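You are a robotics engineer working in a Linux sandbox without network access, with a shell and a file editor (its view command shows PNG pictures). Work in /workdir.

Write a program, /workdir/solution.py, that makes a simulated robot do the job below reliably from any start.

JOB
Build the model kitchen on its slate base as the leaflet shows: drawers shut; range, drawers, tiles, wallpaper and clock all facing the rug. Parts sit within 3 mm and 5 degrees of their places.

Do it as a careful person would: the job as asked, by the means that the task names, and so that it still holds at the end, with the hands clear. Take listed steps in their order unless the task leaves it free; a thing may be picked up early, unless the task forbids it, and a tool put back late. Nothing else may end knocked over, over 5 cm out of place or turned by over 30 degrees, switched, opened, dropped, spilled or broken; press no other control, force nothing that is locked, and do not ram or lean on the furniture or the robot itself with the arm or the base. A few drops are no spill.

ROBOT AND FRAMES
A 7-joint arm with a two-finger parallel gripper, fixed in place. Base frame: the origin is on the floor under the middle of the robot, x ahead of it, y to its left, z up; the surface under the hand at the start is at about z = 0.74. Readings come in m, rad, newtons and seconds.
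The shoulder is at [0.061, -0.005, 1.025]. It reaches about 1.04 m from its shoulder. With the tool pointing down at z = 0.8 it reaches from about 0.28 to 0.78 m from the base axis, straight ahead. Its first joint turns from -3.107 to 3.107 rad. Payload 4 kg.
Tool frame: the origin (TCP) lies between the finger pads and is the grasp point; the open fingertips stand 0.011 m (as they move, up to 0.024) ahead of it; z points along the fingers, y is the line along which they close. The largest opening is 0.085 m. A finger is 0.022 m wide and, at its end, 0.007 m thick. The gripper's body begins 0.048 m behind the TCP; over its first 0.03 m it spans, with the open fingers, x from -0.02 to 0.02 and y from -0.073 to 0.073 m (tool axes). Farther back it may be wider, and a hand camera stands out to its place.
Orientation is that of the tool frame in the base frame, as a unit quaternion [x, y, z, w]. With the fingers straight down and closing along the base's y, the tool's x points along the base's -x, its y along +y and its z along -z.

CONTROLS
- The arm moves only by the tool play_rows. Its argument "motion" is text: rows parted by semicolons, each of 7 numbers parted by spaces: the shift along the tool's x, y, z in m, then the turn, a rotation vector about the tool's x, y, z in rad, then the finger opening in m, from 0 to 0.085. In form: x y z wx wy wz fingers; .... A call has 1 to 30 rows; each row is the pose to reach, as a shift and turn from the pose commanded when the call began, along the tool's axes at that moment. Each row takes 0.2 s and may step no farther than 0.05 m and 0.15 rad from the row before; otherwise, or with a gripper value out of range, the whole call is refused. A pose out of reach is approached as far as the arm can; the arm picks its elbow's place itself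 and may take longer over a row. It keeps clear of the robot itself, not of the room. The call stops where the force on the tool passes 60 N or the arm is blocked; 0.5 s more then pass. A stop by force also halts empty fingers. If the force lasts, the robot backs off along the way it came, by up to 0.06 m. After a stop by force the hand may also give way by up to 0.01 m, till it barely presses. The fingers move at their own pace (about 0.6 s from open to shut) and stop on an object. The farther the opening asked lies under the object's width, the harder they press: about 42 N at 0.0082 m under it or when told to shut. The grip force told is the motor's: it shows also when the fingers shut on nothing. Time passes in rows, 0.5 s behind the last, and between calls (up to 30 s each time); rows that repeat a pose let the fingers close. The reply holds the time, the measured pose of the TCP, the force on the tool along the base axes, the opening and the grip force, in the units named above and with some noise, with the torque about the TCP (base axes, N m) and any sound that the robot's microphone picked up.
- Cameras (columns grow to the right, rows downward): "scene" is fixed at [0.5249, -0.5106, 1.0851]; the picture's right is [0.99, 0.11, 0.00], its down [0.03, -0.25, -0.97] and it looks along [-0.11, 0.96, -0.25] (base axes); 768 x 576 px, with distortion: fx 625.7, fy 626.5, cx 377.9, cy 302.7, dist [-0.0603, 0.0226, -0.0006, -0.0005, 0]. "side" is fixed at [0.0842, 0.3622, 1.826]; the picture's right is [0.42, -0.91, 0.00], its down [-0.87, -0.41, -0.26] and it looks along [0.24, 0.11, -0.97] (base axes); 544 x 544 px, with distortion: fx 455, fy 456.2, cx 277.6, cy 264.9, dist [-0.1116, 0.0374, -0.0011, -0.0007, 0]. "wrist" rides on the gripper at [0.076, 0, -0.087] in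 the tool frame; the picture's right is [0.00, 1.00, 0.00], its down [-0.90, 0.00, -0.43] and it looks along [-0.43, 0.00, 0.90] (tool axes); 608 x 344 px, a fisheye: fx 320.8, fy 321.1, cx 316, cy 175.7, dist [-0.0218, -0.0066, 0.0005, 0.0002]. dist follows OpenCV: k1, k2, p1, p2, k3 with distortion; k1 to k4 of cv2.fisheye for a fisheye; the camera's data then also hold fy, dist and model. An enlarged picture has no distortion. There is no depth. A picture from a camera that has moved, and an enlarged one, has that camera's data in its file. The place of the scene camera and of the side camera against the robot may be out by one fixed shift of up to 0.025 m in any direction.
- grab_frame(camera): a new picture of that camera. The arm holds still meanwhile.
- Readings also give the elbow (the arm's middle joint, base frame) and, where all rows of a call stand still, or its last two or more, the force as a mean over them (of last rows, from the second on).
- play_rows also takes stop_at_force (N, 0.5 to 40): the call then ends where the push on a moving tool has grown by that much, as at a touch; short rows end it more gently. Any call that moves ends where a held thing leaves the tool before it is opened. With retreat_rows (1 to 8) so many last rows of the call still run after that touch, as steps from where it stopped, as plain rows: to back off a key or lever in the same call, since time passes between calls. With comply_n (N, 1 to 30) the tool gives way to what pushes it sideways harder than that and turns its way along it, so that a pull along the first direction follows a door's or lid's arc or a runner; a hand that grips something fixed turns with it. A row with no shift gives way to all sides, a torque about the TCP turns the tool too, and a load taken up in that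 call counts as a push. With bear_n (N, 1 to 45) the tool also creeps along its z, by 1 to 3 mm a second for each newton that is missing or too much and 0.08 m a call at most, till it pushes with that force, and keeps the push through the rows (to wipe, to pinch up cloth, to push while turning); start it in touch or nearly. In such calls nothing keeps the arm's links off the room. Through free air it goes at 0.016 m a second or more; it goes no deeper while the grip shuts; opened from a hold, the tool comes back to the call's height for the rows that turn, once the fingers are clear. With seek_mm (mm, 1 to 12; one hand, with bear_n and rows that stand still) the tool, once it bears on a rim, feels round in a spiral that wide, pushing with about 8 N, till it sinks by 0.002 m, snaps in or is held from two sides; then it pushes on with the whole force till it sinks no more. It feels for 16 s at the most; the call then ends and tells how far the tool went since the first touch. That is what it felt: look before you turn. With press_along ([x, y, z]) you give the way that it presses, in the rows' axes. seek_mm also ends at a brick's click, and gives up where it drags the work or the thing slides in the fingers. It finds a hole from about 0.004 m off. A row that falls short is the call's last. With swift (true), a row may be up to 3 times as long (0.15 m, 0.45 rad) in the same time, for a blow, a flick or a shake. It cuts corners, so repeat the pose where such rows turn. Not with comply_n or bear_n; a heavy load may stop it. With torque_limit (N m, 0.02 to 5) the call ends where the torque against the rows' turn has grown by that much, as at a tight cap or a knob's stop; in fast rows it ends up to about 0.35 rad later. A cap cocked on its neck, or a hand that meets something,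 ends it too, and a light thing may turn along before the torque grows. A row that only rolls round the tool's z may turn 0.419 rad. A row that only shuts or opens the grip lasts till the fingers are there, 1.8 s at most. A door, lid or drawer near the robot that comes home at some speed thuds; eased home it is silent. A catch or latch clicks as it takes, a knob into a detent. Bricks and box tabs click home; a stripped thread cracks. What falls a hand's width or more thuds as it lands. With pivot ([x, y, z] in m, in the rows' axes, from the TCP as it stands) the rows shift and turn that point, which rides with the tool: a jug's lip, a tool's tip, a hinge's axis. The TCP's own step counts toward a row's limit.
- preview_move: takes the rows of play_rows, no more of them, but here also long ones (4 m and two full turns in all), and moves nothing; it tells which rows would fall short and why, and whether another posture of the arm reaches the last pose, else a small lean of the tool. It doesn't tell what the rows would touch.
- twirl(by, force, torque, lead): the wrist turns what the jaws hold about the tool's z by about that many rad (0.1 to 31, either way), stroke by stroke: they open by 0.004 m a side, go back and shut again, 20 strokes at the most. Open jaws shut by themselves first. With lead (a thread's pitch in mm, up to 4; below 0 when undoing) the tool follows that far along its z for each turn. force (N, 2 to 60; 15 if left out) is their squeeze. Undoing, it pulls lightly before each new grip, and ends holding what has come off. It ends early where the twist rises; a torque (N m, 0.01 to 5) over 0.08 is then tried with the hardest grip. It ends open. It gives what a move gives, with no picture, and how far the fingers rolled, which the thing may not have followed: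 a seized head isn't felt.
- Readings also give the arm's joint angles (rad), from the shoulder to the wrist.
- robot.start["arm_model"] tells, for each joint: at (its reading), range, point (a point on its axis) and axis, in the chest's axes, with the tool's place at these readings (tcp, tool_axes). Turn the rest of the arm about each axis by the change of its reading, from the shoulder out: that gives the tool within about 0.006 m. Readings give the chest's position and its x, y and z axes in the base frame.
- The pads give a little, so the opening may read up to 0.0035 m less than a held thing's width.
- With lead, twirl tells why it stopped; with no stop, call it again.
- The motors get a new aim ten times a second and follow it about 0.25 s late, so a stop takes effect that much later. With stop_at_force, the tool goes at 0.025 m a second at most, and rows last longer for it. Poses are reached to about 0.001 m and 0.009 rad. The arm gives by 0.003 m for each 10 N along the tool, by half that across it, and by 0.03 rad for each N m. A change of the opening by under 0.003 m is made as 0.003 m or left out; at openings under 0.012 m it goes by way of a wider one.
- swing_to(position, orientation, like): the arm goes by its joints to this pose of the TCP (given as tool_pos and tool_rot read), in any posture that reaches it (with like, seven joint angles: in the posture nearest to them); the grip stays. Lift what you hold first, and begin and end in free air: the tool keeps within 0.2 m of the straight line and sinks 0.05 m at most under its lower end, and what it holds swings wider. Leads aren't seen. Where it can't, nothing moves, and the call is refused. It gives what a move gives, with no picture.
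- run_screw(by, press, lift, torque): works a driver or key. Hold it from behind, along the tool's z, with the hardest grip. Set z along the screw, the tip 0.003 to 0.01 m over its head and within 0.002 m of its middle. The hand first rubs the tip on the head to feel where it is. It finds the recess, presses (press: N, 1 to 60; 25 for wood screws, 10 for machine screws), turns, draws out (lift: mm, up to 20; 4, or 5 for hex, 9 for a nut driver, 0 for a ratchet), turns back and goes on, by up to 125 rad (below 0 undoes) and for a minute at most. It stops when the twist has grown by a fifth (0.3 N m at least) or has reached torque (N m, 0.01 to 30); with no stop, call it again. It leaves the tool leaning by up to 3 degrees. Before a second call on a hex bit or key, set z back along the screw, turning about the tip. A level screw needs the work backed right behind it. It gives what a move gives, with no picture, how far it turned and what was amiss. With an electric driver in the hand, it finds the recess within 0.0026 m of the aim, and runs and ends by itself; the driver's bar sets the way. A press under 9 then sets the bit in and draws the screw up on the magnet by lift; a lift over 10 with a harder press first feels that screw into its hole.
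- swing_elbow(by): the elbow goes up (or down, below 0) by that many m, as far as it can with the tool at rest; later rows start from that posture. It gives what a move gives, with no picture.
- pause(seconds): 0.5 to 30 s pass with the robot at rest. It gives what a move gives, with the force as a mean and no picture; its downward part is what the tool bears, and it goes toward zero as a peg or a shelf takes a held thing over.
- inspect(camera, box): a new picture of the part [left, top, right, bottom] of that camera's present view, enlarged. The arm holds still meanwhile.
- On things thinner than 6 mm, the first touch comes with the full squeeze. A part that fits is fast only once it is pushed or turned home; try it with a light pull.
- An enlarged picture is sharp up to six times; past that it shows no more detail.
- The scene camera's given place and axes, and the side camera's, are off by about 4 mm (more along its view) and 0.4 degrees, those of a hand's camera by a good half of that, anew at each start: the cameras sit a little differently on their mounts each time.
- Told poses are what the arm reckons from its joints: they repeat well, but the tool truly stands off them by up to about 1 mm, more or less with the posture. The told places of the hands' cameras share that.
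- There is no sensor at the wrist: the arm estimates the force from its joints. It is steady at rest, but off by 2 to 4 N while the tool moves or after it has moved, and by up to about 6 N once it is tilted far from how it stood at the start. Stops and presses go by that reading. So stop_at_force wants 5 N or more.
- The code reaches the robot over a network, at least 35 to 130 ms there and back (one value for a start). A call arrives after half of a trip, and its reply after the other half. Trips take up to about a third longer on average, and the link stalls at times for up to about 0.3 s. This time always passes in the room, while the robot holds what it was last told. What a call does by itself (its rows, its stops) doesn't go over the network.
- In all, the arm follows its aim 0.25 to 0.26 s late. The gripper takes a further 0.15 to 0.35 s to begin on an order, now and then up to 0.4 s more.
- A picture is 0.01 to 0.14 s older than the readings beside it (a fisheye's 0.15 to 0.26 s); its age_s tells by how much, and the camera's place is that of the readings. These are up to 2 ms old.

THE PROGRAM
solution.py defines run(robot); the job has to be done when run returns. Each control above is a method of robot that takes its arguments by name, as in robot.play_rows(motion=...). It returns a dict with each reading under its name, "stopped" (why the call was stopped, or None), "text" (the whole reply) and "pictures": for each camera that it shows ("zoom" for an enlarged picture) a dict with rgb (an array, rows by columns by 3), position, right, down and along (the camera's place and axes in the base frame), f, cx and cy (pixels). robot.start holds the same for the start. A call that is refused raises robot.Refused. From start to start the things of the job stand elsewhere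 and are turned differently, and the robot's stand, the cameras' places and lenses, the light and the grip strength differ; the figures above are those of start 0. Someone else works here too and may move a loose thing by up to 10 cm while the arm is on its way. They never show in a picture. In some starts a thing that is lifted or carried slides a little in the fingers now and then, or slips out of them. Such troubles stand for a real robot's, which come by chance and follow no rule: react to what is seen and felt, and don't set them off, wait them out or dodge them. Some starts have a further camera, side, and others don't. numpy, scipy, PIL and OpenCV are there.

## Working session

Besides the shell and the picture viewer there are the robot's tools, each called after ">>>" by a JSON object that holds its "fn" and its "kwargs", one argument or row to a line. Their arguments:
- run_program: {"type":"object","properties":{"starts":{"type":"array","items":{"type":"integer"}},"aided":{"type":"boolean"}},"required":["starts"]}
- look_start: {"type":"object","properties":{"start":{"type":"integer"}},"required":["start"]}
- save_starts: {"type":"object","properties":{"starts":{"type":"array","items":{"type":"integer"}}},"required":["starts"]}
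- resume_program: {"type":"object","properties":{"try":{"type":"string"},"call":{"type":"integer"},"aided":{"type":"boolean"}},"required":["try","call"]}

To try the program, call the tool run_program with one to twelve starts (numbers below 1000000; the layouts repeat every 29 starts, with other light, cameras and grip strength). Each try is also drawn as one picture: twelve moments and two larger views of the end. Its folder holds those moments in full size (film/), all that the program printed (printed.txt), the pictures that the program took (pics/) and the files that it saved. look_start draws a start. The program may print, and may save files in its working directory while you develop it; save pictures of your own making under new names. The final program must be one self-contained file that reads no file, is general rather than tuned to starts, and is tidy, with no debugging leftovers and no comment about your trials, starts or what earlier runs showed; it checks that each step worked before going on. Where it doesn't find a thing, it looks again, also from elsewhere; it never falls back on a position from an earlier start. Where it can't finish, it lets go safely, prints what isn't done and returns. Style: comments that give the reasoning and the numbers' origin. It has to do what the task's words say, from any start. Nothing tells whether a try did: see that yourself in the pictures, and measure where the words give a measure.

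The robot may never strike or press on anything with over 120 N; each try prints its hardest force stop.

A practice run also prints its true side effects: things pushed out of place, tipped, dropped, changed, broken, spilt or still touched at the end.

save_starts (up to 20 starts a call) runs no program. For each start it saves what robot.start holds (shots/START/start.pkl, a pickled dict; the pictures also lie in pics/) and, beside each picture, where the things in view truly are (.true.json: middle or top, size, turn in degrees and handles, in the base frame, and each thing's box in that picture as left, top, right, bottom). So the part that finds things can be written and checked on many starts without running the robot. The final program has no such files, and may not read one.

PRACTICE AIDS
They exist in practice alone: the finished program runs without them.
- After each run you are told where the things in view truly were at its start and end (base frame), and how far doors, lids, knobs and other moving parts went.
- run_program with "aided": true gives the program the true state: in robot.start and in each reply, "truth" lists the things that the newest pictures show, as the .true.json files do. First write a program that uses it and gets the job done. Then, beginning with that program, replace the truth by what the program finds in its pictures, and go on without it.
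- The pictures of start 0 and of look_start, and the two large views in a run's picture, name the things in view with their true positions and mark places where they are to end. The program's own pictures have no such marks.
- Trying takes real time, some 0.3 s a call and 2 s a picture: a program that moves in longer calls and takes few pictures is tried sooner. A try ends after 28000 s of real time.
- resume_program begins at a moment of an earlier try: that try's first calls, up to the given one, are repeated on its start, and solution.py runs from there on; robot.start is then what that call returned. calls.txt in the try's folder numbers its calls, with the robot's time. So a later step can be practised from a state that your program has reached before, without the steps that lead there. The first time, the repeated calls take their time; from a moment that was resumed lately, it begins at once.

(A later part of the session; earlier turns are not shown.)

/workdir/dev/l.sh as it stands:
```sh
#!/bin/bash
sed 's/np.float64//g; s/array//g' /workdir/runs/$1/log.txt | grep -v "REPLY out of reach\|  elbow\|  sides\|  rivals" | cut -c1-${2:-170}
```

```bash
cd /workdir; cat src/l_job.py src/m_run.py src/0_head.txt
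```

```text
# ---------------------------------------------------------------- the whole job

TRIES = 10  # for one place, counting the moves that put a fallen part right


class Builder(PanelFitter):
    """Builds the kitchen, one place after the other, and puts right what goes wrong on the way."""

    def __init__(self, robot):
        super().__init__(robot)
        self.lost = []  # what has got away and is still to be found
        self.swung = None  # while the rack is swung forward: by which end, and its heading before

    def next_place(self):
        return next((number for number in range(len(PLACES)) if not self.part_at(number)), None)

    def behind_rack(self, thing):
        x, y, _ = apply(inv(self.world.all(RACK)[0].T), thing.centre)
        return abs(x) < 0.2 and y > 0.05 and bool(self.loose(WALL))

    def pull_rack(self, thing):
        """Swings the rack forward, so that the leaning hand gets to a part behind it."""
        group, options, choice = self.rack_group(), grasps(thing.kind, [thing.T[2, :3]], SKEWS), None
        movable = [other for other in self.loose(*PINCHES) if other is not thing]
        side = 1 if apply(inv(group[0].T), thing.centre + 0.1 * unit(SHOULDER - thing.centre))[0] > 0 else -1
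        for angle in np.array([12, 18, 24]) * DEG:
            swept = [(part.shape, self.swing(side, s * angle) @ part.T) for part in group for s in (0, 0.33, 0.67, 1)]
            if self.world.clearance(swept[3::4], 2 * MM, group + movable) < 2 * MM:
                break
            choice, self.reserved = angle, swept
            if feasible(self.world.supposing(group, self.swing(side, 0.7 * angle)), thing, thing.T, options):
                break
        if choice is None:
            raise Trouble("no room to move the rack")
        for other in movable:
            if min(gap(*body, *other.body, 5 * MM) for body in self.reserved) < 4 * MM:
                self.clear_away(other)
        heading = yaw_of(group[0].T)
        self.swing_rack(side, choice)
        self.swung = side, heading

    def return_rack(self, kind):
        """Swings the rack back once no part of that kind is behind it. If that cannot be done, it is still within its limits."""
        if not self.swung or self.held or kind is not WALL and any(map(self.behind_rack, self.loose(kind))):
            return
        (side, heading), self.swung, self.reserved = self.swung, None, []
        angle = side * wrap(yaw_of(self.world.all(RACK)[0].T) - heading)
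        if abs(angle) > 4 * DEG and self.rack_hook(side, angle):
            self.swing_rack(side, angle)

    def clear_away(self, thing):
        self.study(thing)
        if not self.stage(thing):
            self.nudge(thing)

    def blocker(self, thing, X, possible):
        """Another loose part near X that has to go to make something possible, if there is one."""
        near = sorted((other for other in self.loose(*PINCHES) if other is not thing), key=lambda other: np.linalg.norm(other.centre - X))[:4]
        count = next((k for k in range(len(near) + 1) if possible(self.world.supposing(near[:k]))), 0)
        return near[count - 1] if count else None

    def make_way(self, thing, place):
        """Does one thing towards getting a part to its place, where no single grasp does that."""
        spots, options = self.free_spots(thing, thing.kind.upright)[:1], grasps(thing.kind, [thing.T[2, :3]])
        other = self.blocker(thing, self.target(place)[:3, 3], lambda world: all(self.plan_for(thing, T, place, world) for T in spots))
        if not other and self.stage(thing, place):
            return
        other = other or self.blocker(thing, thing.centre, lambda world: feasible(world, thing, thing.T, options))
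        if other:
            self.clear_away(other)
        elif self.behind_rack(thing) and not self.swung:
            self.pull_rack(thing)
        else:
            self.nudge(thing)

    def fetch(self, place):
        """Takes a loose part for that place, with a grasp that suits the place too."""
        loose = self.loose(place.kind)
        plans = [self.plan_for(thing, thing.T, place) for thing in loose]
        costs = [plan.cost if plan else 9 + polar(thing.T)[1] for plan, thing in zip(plans, loose)]
        # What has fallen onto the base is in the way there.
        thing = loose[np.argmin([cost - 20 * self.on_base(thing) for cost, thing in zip(costs, loose)])]
        for _ in range(6):
            self.study(thing)
            plan = self.plan_for(thing, thing.T, place)
            if plan:
                log("plan", thing.kind.name, round(plan.cost, 2), plan.grasp.G[:3, 3] / MM, plan.grasp.G[:3, 2], plan.opening, plan.release)  # DEV
                self.take(thing, plan)
                return plan
            self.make_way(thing, place)
            self.return_rack(place.kind)
        raise Trouble(f"no way to take the {thing.kind.name}")

    def in_place(self, thing, T):
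        return any(np.less(apart(U @ pose(thing.shape.middle), T @ pose(thing.shape.middle)), NEAR_ENOUGH).all()
                   for U in (alike(thing.kind, thing.T) if thing.kind.turns != ROUND else [thing.T @ spin(EZ * yaw_of(inv(thing.T) @ T))]))

    def adopt(self, place):
        """A loose part that has come to rest in that place by itself, or a drawer that only needs shutting."""
        for thing in self.loose(place.kind):
            out = -(inv(self.target(place)) @ thing.T)[1, 3] * (place.kind is DRAWER)
            if -2 * MM < out < 0.035 and self.in_place(thing, self.target(place) @ flat(0, -out, 0)):
                if out > MM:
                    self.push_shut(thing, place)
                return thing
        return None

    def build(self, number):
        place = PLACES[number]
        log(f"=== {number} {place.kind.name}")  # DEV
        self.return_rack(place.kind)
        thing = self.adopt(place)
        log("adopted") if thing else None  # DEV
        if not thing and place.kind in IN_RACK:
            thing = self.held or self.fetch_panel(place)
            self.slot_in(place)
        elif not thing:
            plan, thing = self.fetch(place), self.held
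            {DRAWER: self.slide_in, MANTEL: self.cap}.get(place.kind, self.seat)(place, plan)
        thing.place = number
        D = inv(self.base.T @ place.T) @ thing.T  # DEV
        log(f"BUILT {number} {place.kind.name}", D[:3, 3] / MM, round(yaw_of(D) / DEG, 1))  # DEV

    def straighten(self, thing):
        """A panel can stay leaning in its slot. Shutting the fingers on it, or on the mantel, sets it upright."""
        T = self.base.T @ PLACES[thing.place].T
        if thing.kind is MANTEL:
            options = [(grasp.G, grasp.width) for grasp in grasps(MANTEL, [EZ], pinches=[(EY, box(12, 28, -9.9, 9.9, 5, 17.3))])]
        else:
            options = [panel_grasp(thing.kind, side, 0.016) for side in (1, -1)]
        for G, width in options:
            if self.fits_hand([T @ G, moved(T @ G, EZ * 0.05)], width + 0.016, thing):
                log("straighten", thing.kind.name)  # DEV
                self.arm.grip = width + 0.016
                self.go(moved(T @ G, EZ * 0.05))
                self.enter(T @ G, stop_at_force=TOUCH)
                self.arm.set_grip(width - 2 * MM)
                self.arm.set_grip(width + 0.016)
                self.back_out()
                return self.shift(self.part_at(PLACES[thing.place].on) if thing.kind is MANTEL else thing,
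                                  self.base.T @ PLACES[PLACES[thing.place].on].T if thing.kind is MANTEL else T)
        raise Trouble(f"no way to set the {thing.kind.name} upright")

    def survey(self):
        """Measures the model afresh from several sides. A part that is not in its place counts as loose again."""
        self.arm.tag = "survey"  # DEV
        self.arm.grip, built = WIDE_OPEN, self.built()
        spots = [(x, 0.01, 0.04) for x in (-0.085, 0, 0.085)] + [(x, 0.045, 0.14) for x in (0.06, -0.06)] * (not self.loose(TILES))
        for again in (False, True):
            views = self.looks((around(apply(self.base.T, spot), 0.04), 0.24, self.base.T[:3, :3] @ (side, -0.7, 1), 0.085, [self.base, *built])
                               for spot in spots for side in (-0.45, 0.45))
            self.shift(self.base, self.fit(self.base, views, reaches=(5, 4, 3) + CLOSE_FIT).T)
            fits = [self.fit_model([view], (4, 3) + CLOSE_FIT) for view in views]
            if np.average([fit.share for fit in fits], weights=[fit.length + 1e-6 for fit in fits]) > SEEN:
                break
            if again:
                raise Trouble("the base does not show")
            self.find_group([self.base, *built])
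        # The arm's own error differs from one posture to the next, so each view is shifted until it agrees on the base.
        for view, fit in zip(views, fits):
            if fit.share > SEEN and fit.length > 0.3 and apart(fit.T, self.base.T)[0] < 3.5 * MM:
                view.told = self.base.T @ inv(fit.T) @ view.told
        for thing in built:
            if thing.kind in (MANTEL, *IN_RACK):  # these can lean, and take along what is on them
                fit = self.fit(thing, views, reaches=(5, 4, 3) + CLOSE_FIT)
                if fit.share > SEEN and fit.length > 0.4:
                    self.shift(thing, fit.T)
        for thing in built[::-1]:
            # What carries a part that is in its place is in its own too, and is mostly hidden.
            if not any(PLACES[other.place].on == thing.place for other in self.built()):
                self.audit(thing, views)

    def audit(self, thing, views):
        """Keeps a part as built unless the pictures clearly show it elsewhere, or nowhere."""
        place, others, turning = PLACES[thing.place], self.world.bodies(thing), thing.kind.turns != ROUND
        home = refine(thing.shape, thing.T, views, (1.5, 1, 0.8, 0.8), (0.5 * MM,) * 3 + (0.01, 0.01, 0.01 * turning), others, blur=BLUR)
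        fits = [self.fit(thing, views, reaches=(6, 4, 3) + CLOSE_FIT)]
        if thing.kind is CLOCK:
            fits += [self.fit(thing, views, thing.T @ spin(EZ * np.pi))]
        if thing.kind is not DRAWER:  # it may stand on its peg
            slack = (2 * MM,) * 3 + (0.08, 0.08, 0.06 * turning)
            fits += [refine(thing.shape, moved(thing.T, EZ * place.sink), views, (3,) + CLOSE_FIT, slack, others, blur=BLUR)]
        best = max(fits, key=lambda fit: fit.share)
        D, F = (inv(self.base.T @ place.T) @ T for T in (home.T, best.T))  # DEV
        log(f"  audit {thing.place} {thing.kind.name[:5]} {home.share:.2f} {home.length / MM:.0f}", D[:3, 3] / MM, turn_of(D) / DEG, f"best {best.share:.2f}", F[:3, 3] / MM, turn_of(F) / DEG)  # DEV
        if home.length < 0.1 or home.share > max(best.share - 0.15, 0.35):
            return
        if best.share < SEEN:
            log("AUDIT gone", thing.kind.name)  # DEV
            thing.place = None
            self.lost.append(Lost(thing, "is not in its place", True))
        elif not self.in_place(Thing(thing.kind, best.T), self.target(place)):
            log("AUDIT loose", thing.kind.name)  # DEV
            thing.T, thing.place = best.T, None

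    def leaning(self):
        """The built parts that stand on or in a slot and lean out of their places."""
        return [thing for thing in self.world.things if thing.kind in (MANTEL, WALL) and thing.place is not None
                and abs(apply(inv(self.base.T @ PLACES[thing.place].T), thing.centre)[1]) > 1.5 * MM]

    def free_hand(self):
        """Gets the hand empty and clear of the things. A panel stays in it, as it cannot be put aside."""
        self.arm.pause()
        if self.held and not self.holding():
            self.held.T = self.arm.tool @ self.hold
            log("DROPPED", self.held.kind.name, "at", apply(inv(self.base.T), self.held.centre) / MM)  # DEV
            self.lost.append(Lost(self.held, "fell", True))
            self.held = None
        if not self.held and self.arm.opening > self.arm.grip + 3 * MM:
            self.arm.set_grip(self.arm.opening + 8 * MM)
        self.back_out()
        if self.held and self.nipped:  # it is back in its slot
            self.release(self.arm.opening + PANEL_ROOM)
            self.move([self.arm.aim @ pose(EZ * -0.06)])
        self.nipped = False
        if self.held and self.held.kind in IN_RACK:
            return self.move([moved(self.arm.aim, EZ * 0.01)])
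        if self.held:
            self.put_aside()
        self.move([moved(self.arm.aim, EZ * max(self.floor + 0.03 - self.arm.aim[2, 3], 0))])
        self.arm.set_grip(WIDE_OPEN)

    def let_go(self):
        """Leaves the hand empty, open and high above the table, whatever has gone before."""
        if self.holding():
            try:
                self.back_out()
                self.put_aside()
            except Trouble:
                if self.held:  # wherever it is, it is lowered until it rests on something
                    self.arm.follow([moved(self.arm.aim, EZ * (TABLE - lowest(self.load_at(self.arm.aim))))], 0.004, stop_at_force=TOUCH)
                    self.release(self.arm.opening + 8 * MM)
        self.held = None
        self.back_out()
        self.move([moved(self.arm.aim, EZ * max(TALLEST + 0.03 - self.arm.aim[2, 3], 0))])
        self.arm.set_grip(WIDE_OPEN)

    def find_panel(self, panel):
        """A panel that has got away may still stand in the base or the rack, and have been moved with that."""
        place = next(place for place in PLACES if place.kind is panel.kind)
        rack = self.world.all(RACK)[0]
        self.world.things = [thing for thing in self.world.things if thing is not panel] + [panel]
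        if apart(panel.T, self.target(place))[0] < 0.03:
            self.survey()
            fit = self.fit_slotted(panel, place, self.slant_views(panel))
        elif apart(panel.T, rack.T @ IN_RACK[panel.kind])[0] < 0.05:
            panel.T = rack.T @ IN_RACK[panel.kind]
            self.find_group(self.rack_group())
            fit = self.fit(panel, self.slant_views(panel), reaches=(8, 6, 5, 4, 3) + CLOSE_FIT)
        else:
            fit = Fit(panel.T, 0, 0)
        if fit.share > SEEN:
            panel.T = fit.T
        else:
            self.world.things.remove(panel)
            self.find_again(panel, True)

    def recover(self):
        self.arm.tag = "recover"  # DEV
        self.free_hand()
        while self.lost and not self.held:
            thing, fallen = self.lost[0].thing, self.lost[0].fallen
            if thing is self.base or thing.place is not None:
                self.survey()
            elif thing.kind in IN_RACK:
                self.find_panel(thing)
            else:
                self.world.things = [other for other in self.world.things if other is not thing]
                self.find_again(thing, fallen)
            self.lost.pop(0)

    def build_all(self):
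        """Goes on until a survey finds every part in its place. There is one before the wall too, which bars the way to the rest."""
        failures, troubled, surveyed = collections.Counter(), False, False
        while True:
            number = self.next_place()
            try:
                if troubled or self.lost:
                    self.recover()
                    if failures[number] in (3, 7) and not self.held:  # the fault may lie with what is built
                        self.survey()
                    troubled = False
                elif number in (None, len(PLACES) - 1) and not surveyed and not self.held:
                    self.survey()
                    surveyed = not self.lost
                elif number in (None, len(PLACES) - 1) and self.leaning() and failures["leaning"] < 4 and not self.held:
                    failures["leaning"] += 1
                    self.straighten(self.leaning()[0])
                    surveyed = False
                elif number is None:
                    return
                else:
                    failures[number] += 1
                    self.build(number)
                    checkpoint(self, str(number))  # DEV
                    surveyed = False
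            except Trouble as trouble:
                log("TROUBLE", trouble)  # DEV
                failures[number] += troubled or number is None
                self.lost += [trouble] * isinstance(trouble, Lost)
                troubled = True
                if failures[number] > TRIES:
                    raise


def run(robot):
    builder = Builder(robot)
    try:
        builder.take_stock()
        builder.build_all()
        print("The kitchen is built, and all its parts were measured in their places.")
    except (Trouble, robot.Refused) as trouble:
        undone = [place.kind.name for number, place in enumerate(PLACES) if not builder.part_at(number)]
        print(f"Not finished: {trouble}. Not built in: {', '.join(undone) or 'nothing, but the last check failed'}.")
    try:
        builder.let_go()
    except (Trouble, robot.Refused) as trouble:
        print(f"The hand could not be taken clear: {trouble}.")
"""Builds the model kitchen on its slate base, in the order of its leaflet.

All seeing is done with the wrist camera: shapes of the parts are fitted to the edges in enlarged
pictures. The base's printed pattern calibrates that camera to about 0.3 mm, which the pegs and
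slots need. Each part is measured before it is taken, in the fingers, and after it is set in; one
that has been moved, or has slipped out, is searched for and taken anew. At the end the whole
model is measured again.
"""
```

```bash
cd /workdir; dev/l.sh 047_start10 200 | grep -n "TROUBLE\|===\|STOP\|pushed\|inside" | head -50
```

```text
31:[295] === 0 carcass
58:[351] === 1 carcass
105:[467] === 2 drawer
128:[530]   inside 0.003 [-0.25 -0.14 -0.03] [-2.33  0.41 -1.29]
130:[532]   inside 0.009 [-0.12 -0.05  0.47] [-2.96  0.45 -1.47]
132:[535]   inside 0.023 [ 0.1  -0.02  0.06] [-1.76  0.94 -1.37]
134:[544]   pushed [-0.04 -0.11 -0.55] [-1.15 -0.35 -2.14]
139:[549] === 3 drawer
165:[622]   inside 0.003 [ 0.66 -0.25  0.07] [-0.92  0.29 -0.39]
167:[624]   inside 0.009 [-0.75 -0.16  0.17] [-1.61  0.21 -1.22]
169:[627]   inside 0.029 [ 0.44 -0.06 -0.32] [-2.31 -0.05 -0.31]
171:[636]   pushed [ 0.18  0.62 -0.83] [-3.05  1.17 -0.89]
177:[640] === 4 drawer
201:[701]   inside 0.003 [-0.2  -0.42 -0.07] [-0.97  0.48 -0.34]
203:[703]   inside 0.009 [-0.5   0.4   0.41] [-1.34  0.7  -1.38]
205:[706]   inside 0.029 [ 0.31 -0.12  0.33] [-0.08 -0.15 -0.79]
207:[715]   pushed [ 0.27  0.68 -0.38] [-2.87 -0.17 -1.21]
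212:[719] === 5 drawer
235:[775]   inside 0.003 [-0.38 -0.63  0.05] [-0.72  0.6  -2.57]
237:[777]   inside 0.009 [-0.3   0.48  0.05] [-0.51  0.41 -2.3 ]
239:[780]   inside 0.023 [ 0.21  0.01 -0.37] [-1.32  0.27 -2.54]
241:[785] STOP [-0.6, 0.592, -0.401, 2.531, -0.194, -0.408, 0.51] None [-0.18  0.37  0.8   0.1  -0.51  0.18] ((0.0022311629040626156), (0.04920714688205771))
242:[785] TROUBLE the arm stopped (short of its aim)
243:[789] === 5 drawer
245:[791] STOP [-0.733, 0.51, -0.559, 2.531, -0.363, -0.342, 0.672] None [-0.18  0.37  0.8   0.1  -0.51  0.18] ((0.028648958857748794), (0.022503705876935187))
246:[791] TROUBLE the arm stopped (short of its aim)
247:[795] === 5 drawer
249:[798] STOP [-0.979, 0.635, -0.915, 2.534, -0.798, -0.483, 1.133] None [-0.18  0.37  0.8   0.1  -0.51  0.18] ((0.031143385143793022), (0.01039257988183674))
250:[798] TROUBLE the arm stopped (short of its aim)
267:[917] === 5 drawer
269:[926] STOP [-0.305, 0.51, 0.105, 2.529, -2.443, 0.44, -0.372] None [-0.18  0.37  0.8   0.09 -0.52 -2.96] ((0.013744958199041528), (0.08064149645176741))
270:[926] TROUBLE the arm stopped (short of its aim)
271:[929] === 5 drawer
273:[933] STOP [-0.588, 0.464, -0.326, 2.529, -3.039, 0.311, 0.202] None [-0.18  0.37  0.8   0.09 -0.52 -2.96] ((0.030063194566094867), (0.03390098998738182))
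274:[933] TROUBLE the arm stopped (short of its aim)
275:[937] === 5 drawer
277:[939] STOP [-0.572, 0.449, -0.325, 2.531, -3.079, 0.304, 0.236] None [-0.18  0.37  0.8   0.09 -0.52 -2.96] ((0.03299846612948699), (0.019774811837965645))
278:[939] TROUBLE the arm stopped (short of its aim)
279:[943] === 5 drawer
281:[945] STOP [-0.574, 0.449, -0.318, 2.531, -3.035, 0.302, 0.208] None [-0.18  0.37  0.8   0.09 -0.52 -2.96] ((0.033038936052938846), (0.02227109277883763))
282:[945] TROUBLE the arm stopped (short of its aim)
299:[1080] === 5 drawer
301:[1087] STOP [-0.361, 0.499, 0.005, 2.527, -2.573, 0.401, -0.195] None [-0.18  0.37  0.8   0.09 -0.52 -2.96] ((0.01595974151439804), (0.05171443336417015))
302:[1087] TROUBLE the arm stopped (short of its aim)
303:[1091] === 5 drawer
305:[1095] STOP [-0.593, 0.464, -0.335, 2.527, -3.056, 0.307, 0.241] None [-0.18  0.37  0.8   0.09 -0.52 -2.96] ((0.030455529920459943), (0.025568613573946044))
306:[1095] TROUBLE the arm stopped (short of its aim)
307:[1098] === 5 drawer
309:[1101] STOP [-0.578, 0.454, -0.326, 2.531, -3.058, 0.309, 0.237] None [-0.18  0.37  0.8   0.09 -0.52 -2.96] ((0.03297448199891754), (0.01894552790443665))
310:[1101] TROUBLE the arm stopped (short of its aim)
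```

```bash
cd /workdir; cat src/i_hand.py
```

```text
# ---------------------------------------------------------------- taking and setting down

SQUEEZE = 9 * MM  # under a part's width; gives the hardest grip
TOUCH = 8.0  # N; the estimate of the force wanders by 4 N while the arm moves
SEEN = 0.5  # share of its edges that must show of a thing; chance gives up to 0.45
LIFT = EZ * 0.01
GRAZE = 1.5 * MM  # the hand's shape is drawn about that much too large
NUDGING_PRESS = 2 * MM  # by which the arm is sprung: about 3.5 N
CLOSE_FIT = (2.5, 2, 1.5, 1, 0.8, 0.8)


class Lost(Trouble):
    """A thing is not where it was thought to be."""

    def __init__(self, thing, how, fallen=False):
        super().__init__(f"the {thing.kind.name} {how}")
        self.thing, self.fallen = thing, fallen


def traced(shape, T, view, others):
    """A copy of the shape with just those edges that this picture shows, exactly where it shows them.

    Fitted to a later picture, it tells how the thing has moved free of the model's own errors.
    """
    i, _, normal, offset, weight, _ = view.match(shape, T, 0.8 * MM, others)
    trace = copy.copy(shape)
    trace.p, trace.sharp, trace.planes = shape.p.copy(), np.zeros(len(shape.p), bool), []
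    trace.p[i] += (normal * offset[:, None]) @ T[:3, :3]
    trace.sharp[i] = weight > 0.3
    return trace


def pad_slack(hold, shift, twist):
    """Slack (see refine) of a held thing, which can only slide and turn between the pads."""
    axis = np.abs(hold[1, :3])
    return np.r_[shift * np.sqrt(np.maximum(1 - axis ** 2, 0)) + 0.2 * MM * axis, twist * axis + 0.002]


class Handler(Scout):
    """Takes things, carries them and sets them down, checking each step with the wrist camera."""

    def __init__(self, robot):
        super().__init__(robot)
        self.trace = None  # the held thing's edges as they were last seen
        self.reserved = []  # shapes, with their poses, that nothing may be put aside into
        self.way_back = []  # the poses by which the hand came in among the things

    def picture(self, X, half):
        view = self.arm.picture(X, half)
        if self.held:
            view.blockers.append((self.held.shape, view.tool @ self.hold))
        return view

    def view_of(self, thing, margin=0.012):
        return self.picture(thing.centre, min(thing.shape.radius + margin, 0.12))

    def on_base(self, thing):
        return cv2.intersectConvexConvex(*(footprint(apply(T, shape.corners)) for shape, T in (thing.body, self.base.body)))[0] > 0

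    def fit(self, thing, views, T=None, reaches=CLOSE_FIT):
        """Measures a thing whose height is known. A panel stands in a slot, where it can lean."""
        if not views:
            raise Trouble(f"no view of the {thing.kind.name}")
        T = thing.T if T is None else T
        slack, others = level_slack(T, 3 * MM, 0.06 * (thing.kind.turns != ROUND or abs(T[2, 2]) < 0.9)), self.world.bodies(thing)
        # A fit that is poor may have caught on the wrong side of a thin wall, so it is begun from beside that too.
        rivals = [moved(T, T[:3, axis] * [1, 1, 0] * side * 2.5 * MM) for axis in np.argsort(np.abs(T[2, :3]))[:2] for side in (1, -1)]
        if thing.kind in IN_RACK:
            most = 2 if self.on_base(thing) else 4  # degrees, by the play of the slots
            slack, rivals = (2 * MM, 0.5 * MM, 0, 0.01, 0, 0.005), [T @ spin(EX * (lean * DEG - T[2, 1])) for lean in range(-most, most + 1)]
        fit = refine(thing.shape, T, views, reaches, slack, others, blur=BLUR)
        if fit.share < 0.75 or thing.kind in IN_RACK:
            rival = max((refine(thing.shape, U, views, reaches, slack, others, blur=BLUR) for U in rivals), key=lambda fit: fit.share)
            log(f"  rival {fit.share:.2f} {rival.share:.2f}", (rival.T - fit.T)[:3, 3] / MM) if rival.share > fit.share + 0.06 and thing.kind not in IN_RACK else None  # DEV
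            fit = rival if rival.share > fit.share + 0.06 * (thing.kind not in IN_RACK) else fit
        log(f"  fit#{len(SAVED) - 1} {thing.kind.name} {fit.share:.2f} {fit.length / MM:.0f}", (fit.T[:3, 3] - T[:3, 3]) / MM, f"{yaw_of(fit.T @ inv(T)) / DEG:.1f}", f"lean {fit.T[2, 1] / DEG:.2f}" if thing.kind in IN_RACK else "")  # DEV
        SAVED[-1].setdefault("fits", []).append((thing.kind.name, fit.T))  # DEV
        return fit

    def marked(self, thing, T, views):
        """The share of the thing's front and back marks that show as they should at that pose."""
        share = refine(thing.kind.marks, T, views, (0.8,), level_slack(T, 0.2 * MM, 0), self.world.bodies(thing)).share
        log(f"  marks {share:.2f}") if thing.kind.turns == 1 else None  # DEV
        return share

    def study(self, thing):
        """Measures a loose thing and its neighbours from two sides, which also tells its front from its back."""
        shape, front = thing.shape, -thing.T[:3, 1] if thing.kind.turns == 1 else np.cross(EZ, unit(thing.centre - SHOULDER))
        self.arm.tag = "study"  # DEV
        views = self.looks((around(thing.centre, shape.radius / 2), 0.17 + shape.radius, EZ + side * front, shape.radius + 0.04, [thing])
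                           for side in (0.6, -0.6))
        poses = [thing.T] + [about(thing.centre, EZ * np.pi) @ thing.T] * (thing.kind.turns == 1)
        fits = [self.fit(thing, views, T, (4, 3) + CLOSE_FIT) for T in poses]
        fit = max(fits, key=lambda fit: self.marked(thing, fit.T, views) + fit.share)
        if fit.share < SEEN:
            raise Lost(thing, "has been moved")
        thing.T = fit.T
        for other in self.world.things:
            if other is not thing and other.kind in STOCK and other.place is None and np.linalg.norm(other.centre - thing.centre) < 0.11:
                fit = self.fit(other, views)
                if fit.share > 0.65 and fit.length > 5 * other.shape.radius:
                    other.T = fit.T

    def enter(self, T, **options):
        """A straight move in among the things, noted so that it can be undone."""
        self.way_back.append(self.arm.aim)
        self.move([T], **options)

    def back_out(self):
        while self.way_back:
            self.move([self.way_back.pop()], stride=0.02)

    def reach_for(self, thing, plan):
        """Brings the open fingers round the thing, looking at it again from each step on the way."""
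        G, thing.T, views = plan.grasp.G, plan.source, []
        self.arm.tag = "take"  # DEV
        self.arm.grip = plan.opening
        self.go(moved(thing.T @ G, STRAIGHT_UP[-1]))
        above = apply(thing.T, thing.shape.corners)[:, 2].max() + 8 * MM - lowest([(hand(plan.opening), thing.T @ G)])
        for height in (min(above, 0.055), 0, None):
            views.append(self.view_of(thing))
            last = self.fit(thing, views[-1:])
            if last.share < SEEN or apart(last.T, thing.T)[0] > 3 * MM:
                raise Lost(thing, "has been moved")
            thing.T = self.fit(thing, views).T
            if height is not None:
                self.enter(moved(thing.T @ G, EZ * height), **({} if height else {"stop_at_force": TOUCH}))

    def take(self, thing, plan):
        grasp = plan.grasp
        self.reach_for(thing, plan)
        self.arm.set_grip(grasp.width - SQUEEZE)
        log("  gripped", round(self.arm.opening / MM, 1), grasp.width / MM, self.arm.reply["grasp_force"], self.arm.force)  # DEV
        if not -3.5 * MM < self.arm.opening - grasp.width < 3.5 * MM + 0.04 * abs(grasp.skew):
            raise Lost(thing, "is not in the fingers", True)
        hold = inv(aligned(grasp).G)
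        if not grasp.skew:  # it still stands on the table, which fixes its height and tilt; the pads have centred it
            view = self.view_of(thing)
            closing = view.tool[:3, 1] * [1, 1, 0]
            fit = self.fit(thing, [view], moved(thing.T, closing * ((view.tool - thing.T @ grasp.G)[:3, 3] @ closing)))
            if fit.share < SEEN:
                raise Lost(thing, "has tipped in the fingers", True)
            hold = inv(view.tool) @ fit.T
        self.world.things.remove(thing)
        self.held, self.hold, self.width, self.way_back, self.trace = thing, hold, grasp.width, [], None
        # A drawer whose back is still in a carcass would lift that too.
        hooks = [other for other in self.world.all(CARCASS)
                 if thing.kind is DRAWER and gap(thing.shape, moved(thing.T, 2 * LIFT), *other.body, 0) < -MM]
        for carcass in hooks[:1]:
            inside = apply(inv(carcass.T) @ thing.T, thing.shape.corners)[:, 1].max() - carcass.shape.lo[1]
            log("  unhook", inside / MM)  # DEV
            self.move([moved(self.arm.aim, -carcass.T[:3, 1] * (inside + 0.012))], stride=0.005)
        on_pegs = lowest([thing.body]) > TABLE + 5 * MM
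        self.move([moved(self.arm.aim, LIFT * (1 + abs(grasp.skew) + on_pegs))])
        if grasp.skew or hooks:
            view = self.held_view()
            self.hold = self.seek_hold(thing.shape, view, hold, (-8, -4, 0, 4), 0.04).T
        self.trace = traced(thing.shape, view.tool @ self.hold, view, self.world.bodies())

    def held_view(self):
        shape = self.held.shape
        view = self.arm.picture(apply(self.arm.tool @ self.hold, shape.middle), min(shape.radius + 0.012, 0.12))
        if not self.holding():
            raise Trouble(f"the {self.held.kind.name} has slipped out of the fingers")
        return view

    def seek_hold(self, shape, view, hold, slides, rocking=0.0):
        """The best fit in the tool frame, after sliding by about one of `slides` (mm) and turning either way."""
        twists = spaced(15 * DEG, min(5 * DEG, 4 * MM / shape.radius))
        tries = [moved(spin(EY * twist) @ hold, EZ * slide * MM) for slide in slides for twist in twists[np.argsort(np.abs(twists))]]
        slack, others = pad_slack(hold, 2 * MM, 0.04) + rocking * np.r_[0.02 * np.abs(hold[1, :3]), np.abs(hold[0, :3])], self.world.bodies()
        fit = max((refine(shape, view.tool @ T, [view], (2, 1.5, 1, 0.6, 0.4, 0.4), slack, others) for T in tries), key=lambda fit: fit.share)
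        SAVED[-1].setdefault("fits", []).append((self.held.kind.name, fit.T))  # DEV
        return fit._replace(T=inv(view.tool) @ fit.T)

    def check_hold(self):
        """Notices whether the held thing has slid in the fingers, and by how much."""
        view = self.held_view()
        still = refine(self.trace, view.tool @ self.hold, [view], (0.4,), pad_slack(self.hold, 0.1 * MM, 0.001), self.world.bodies())
        log(f"  held#{len(SAVED) - 1} {still.share:.2f}")  # DEV
        if still.share < 0.6:
            slid = self.seek_hold(self.trace, view, self.hold, np.arange(-5, 13, 2.5))
            if slid.share > max(still.share + 0.15, 0.6):
                D = slid.T @ inv(self.hold)  # DEV
                log(f"SLID {slid.share:.2f}", D[:3, 3] / MM, turn_of(D) / DEG)  # DEV
                self.hold = slid.T
            elif still.share < 0.45:
                self.trace, self.hold = None, moved(self.hold, EZ * 0.01)  # it may hang lower than it did
                raise Trouble(f"the {self.held.kind.name} does not show in the fingers")

    def steer(self, T, **options):
        """Moves the held thing to that pose, counting from where it is measured to be."""
        now = self.arm.tool @ self.hold
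        small = apart(now, T)[1] < 0.008  # the arm would leave out such a turn
        aim = moved(self.arm.aim, T[:3, 3] - now[:3, 3]) if small else T @ inv(self.hold)
        self.mind_hand(aim)
        self.enter(aim, **options)

    def mind_hand(self, T):
        """A part that has slid in the fingers can call for a pose of the hand that was not planned for."""
        body = [(hand(self.arm.opening), T)]
        if min(lowest(body) - TABLE, self.world.clearance(body, 0)) < -GRAZE:
            raise Trouble(f"the {self.held.kind.name} sits too badly in the fingers")

    def square_up(self, T):
        """Steers to that pose with the last half degree put right too, by turning farther off and back."""
        for _ in range(2):
            w = turn_of(inv(T) @ self.arm.tool @ self.hold) * [1, 0, 1]
            if np.linalg.norm(w) > 0.004:
                self.steer(T @ spin(unit(w) * 0.025))
            self.steer(T)

    def error(self, T):
        """How far the held thing is from that pose."""
        return (self.arm.tool @ self.hold)[:3, 3] - T[:3, 3]

    def feel_in(self, T, depth, offsets):
        """Lowers the held thing to T, `depth` under the rim of its socket; if it stands on that, it hops to the next offset.

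        The arm is soft, so it presses with 15 N at most.
        """
        up = self.arm.aim
        down = moved(up, -self.error(T) - EZ * 0.5 * MM)
        self.mind_hand(moved(down, EZ * depth / 3))
        self.way_back.append(up)
        for k, offset in enumerate(offsets):
            hop = [moved(up, offsets[k - 1]), moved(up, offset)] if k else []
            self.move(hop + [moved(down, offset)], stride=0.004, pressing=True)
            self.arm.pause()
            log("  feel", offset / MM, self.error(T) @ T[:3, :3] / MM, self.arm.force)  # DEV
            if self.error(T)[2] < depth / 2:
                return
        raise Trouble(f"the {self.held.kind.name} does not go into its place")

    def release(self, opening):
        thing, self.held = self.held, None
        thing.T = self.arm.tool @ self.hold
        self.world.things.append(thing)
        self.arm.set_grip(opening)

    def rise(self, thing):
        """Lifts the open hand off the thing; returns views of it from on the way."""
        views, self.way_back = [], []
        for height in (0.035, 0.05):
            self.move([moved(self.arm.aim, EZ * height)])
            views.append(self.view_of(thing))
        return views

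    def withdraw(self, thing, T):
        """Takes the hand away, and measures how the thing has come to rest."""
        fit = self.fit(thing, self.rise(thing), T, (4, 3) + CLOSE_FIT)
        if fit.share < SEEN:
            raise Lost(thing, "did not stay where it was put", True)
        thing.T = fit.T

    def set_down(self, T, opening):
        thing = self.held
        self.arm.tag = "stage"  # DEV
        self.go(moved(T @ inv(self.hold), EZ * 0.025))
        for height in (0.012, 0.005):
            self.check_hold()
            self.steer(moved(T, EZ * height))
        self.steer(T, pressing=True, stride=0.005)
        self.arm.pause()
        log("  lowered", self.error(T) / MM, self.arm.force)  # DEV
        self.release(opening)
        self.withdraw(thing, T)

    def let_down(self, T):
        """Lowers the hand from that pose until it, or what it holds, touches the table, and lets go."""
        thing, opening = self.held, min(self.arm.opening + 0.012, WIDE_OPEN)
        log("let down", thing.kind.name)  # DEV
        self.go(T)
        down = lowest([(hand(opening), T), (hand(self.arm.opening), T)]) - TABLE - TIP_CLEARANCE
        self.arm.follow([moved(T, EZ * -down)], 0.002, stop_at_force=TOUCH)
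        self.release(opening)
        self.way_back = []
        self.move([moved(self.arm.aim, EZ * 0.06)])
        raise Lost(thing, "has been let down as it hung", True)

    def free_spots(self, thing, rest):
        """Places on the table with room for the thing, the roomiest and handiest first; its front faces the robot."""
        found = []
        for x, y in itertools.product(np.arange(-0.4, 0.4, 0.02), np.arange(-0.16, 0.2, 0.02)):
            X = apply(self.base.T, (x, y, -BASE_HEIGHT))
            T = flat(*X, polar(pose(X))[0] - np.pi / 2) @ rest
            if self.world.inland(apply(T, thing.shape.corners)).min() > 0:
                room = self.world.clearance([(thing.shape, T)], 0.04, [thing])
                if room > 8 * MM and all(gap(thing.shape, T, *body, 0.02) >= 0.02 for body in self.reserved):
                    room += 0.4 * gap(thing.shape, T, *self.base.body, 0.08)  # the hand works round the base
                    found.append((abs(polar(T)[1] - 0.52) + 0.2 * np.linalg.norm(X - thing.centre) - 10 * room, T))
        spots = []
        for _, T in sorted(found, key=lambda entry: entry[0]):
            if len(spots) < 5 and all(apart(T, other)[0] > 0.05 for other in spots):
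                spots.append(T)
        return spots

    def nudge(self, thing):
        """Drags a thing that leaves the fingers no room into the open, by pressing their shut tips on its top."""
        def room(shift, rise, limit):
            return self.world.clearance([(thing.shape, moved(thing.T, shift + EZ * rise))], limit, [thing])

        shifts = [turn(EZ * a) @ EX * 0.035 for a in self.world.random.uniform(0, 1) + np.arange(12) * np.pi / 6]
        blocked = min(room(0, 3 * MM, 3 * MM), 0) - 1.5 * MM
        shifts = [shift for shift in shifts if all(room(s * shift, 3 * MM, 3 * MM) > blocked for s in (0.2, 0.4, 0.7, 1))]
        shifts.sort(key=lambda shift: -room(shift / 2, 0.015, 0.015) - room(shift, 0.015, 0.015) - min(self.world.inland(thing.centre + shift), 0.05))
        top = np.r_[thing.centre[:2], apply(thing.T, thing.shape.corners)[:, 2].max() + 6 * MM]
        for shift, k in itertools.product(shifts[:4], np.argsort(np.hypot(GAZES[:, 3], GAZES[:, 4]))[:700]):
            R = turn(EZ * polar(thing.T)[0]) @ GAZE_AXES[k]
            T = pose(top - R[:, 2] * fingertip(0), R)
            if joints(T) is None or self.world.clearance([(hand(0), T)], 3 * MM, [thing]) < 2 * MM:
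                continue
            while (space := gap(hand(0), T, *thing.body, 0.01)) > 0.2 * MM and lowest([(hand(0), T)]) > TABLE:
                T = moved(T, EZ * -space)
            T = moved(T, EZ * -NUDGING_PRESS)
            way = [moved(T, d) for d in (EZ * 0.05, EZ * 0.015, 0, shift / 2, shift, shift + EZ * 0.05)]
            hands = [(hand(0), U) for U in way]
            if all(joints(U) is not None for U in way) and lowest(hands) > TABLE + MM and self.world.clearance(hands, 2 * MM, [thing]) > 1.2 * MM:
                log("nudge", thing.kind.name, shift / MM, R[:, 2])  # DEV
                self.arm.grip = 0.0
                self.go(way[0])
                self.move(way[1:2])
                self.move(way[2:5], stride=0.004, pressing=True)
                self.move(way[5:])
                thing.T = moved(thing.T, shift)
                raise Lost(thing, "has been nudged", True)
        raise Trouble(f"no way to take the {thing.kind.name}")

    def put_aside(self):
        """Sets the held thing down on the table: the right way up if that can be done, else as it hangs in the fingers."""
        thing, grasp = self.held, Grasp(0, inv(self.hold), None, self.arm.opening, (), 0)
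        thing.T, yaws = self.arm.tool @ self.hold, np.array([0, 1, -1, 2, -2, 3, -3, 4]) * np.pi / 4
        rest = max(thing.kind.rests, key=lambda rest: rest[2, :3] @ thing.T[2, :3] + 0.5 * rest[2, 2])
        spots = self.free_spots(thing, rest)
        for spot in spots if self.trace else ():
            poses = [about(spot[:3, 3], EZ * yaw) @ spot for yaw in yaws]
            poses = [T for T in poses if self.world.clearance([(thing.shape, T)], 0.01) > 5 * MM]
            _, T, opening = easiest(self.world, thing, poses, grasp, grasp.width + np.array([0.012, 0.006]), STRAIGHT_UP)
            if T is not None:
                return self.set_down(T, opening)
        for yaw, spot in itertools.product(yaws, spots):
            T = about(spot[:3, 3], EZ * yaw) @ moved(self.arm.tool, spot[:3, 3] - thing.centre)
            T = moved(T, EZ * (TABLE - lowest(self.load_at(T))))
            bodies = [body for rise in (0, 0.03, 0.06) for body in self.load_at(moved(T, EZ * rise))]
            if strain(T) + strain(moved(T, EZ * 0.06)) < np.inf and self.world.clearance(bodies, 0.012) > 0.01:
                return self.let_down(moved(T, EZ * 0.02))
        raise Trouble(f"no room to set the {thing.kind.name} down")
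```

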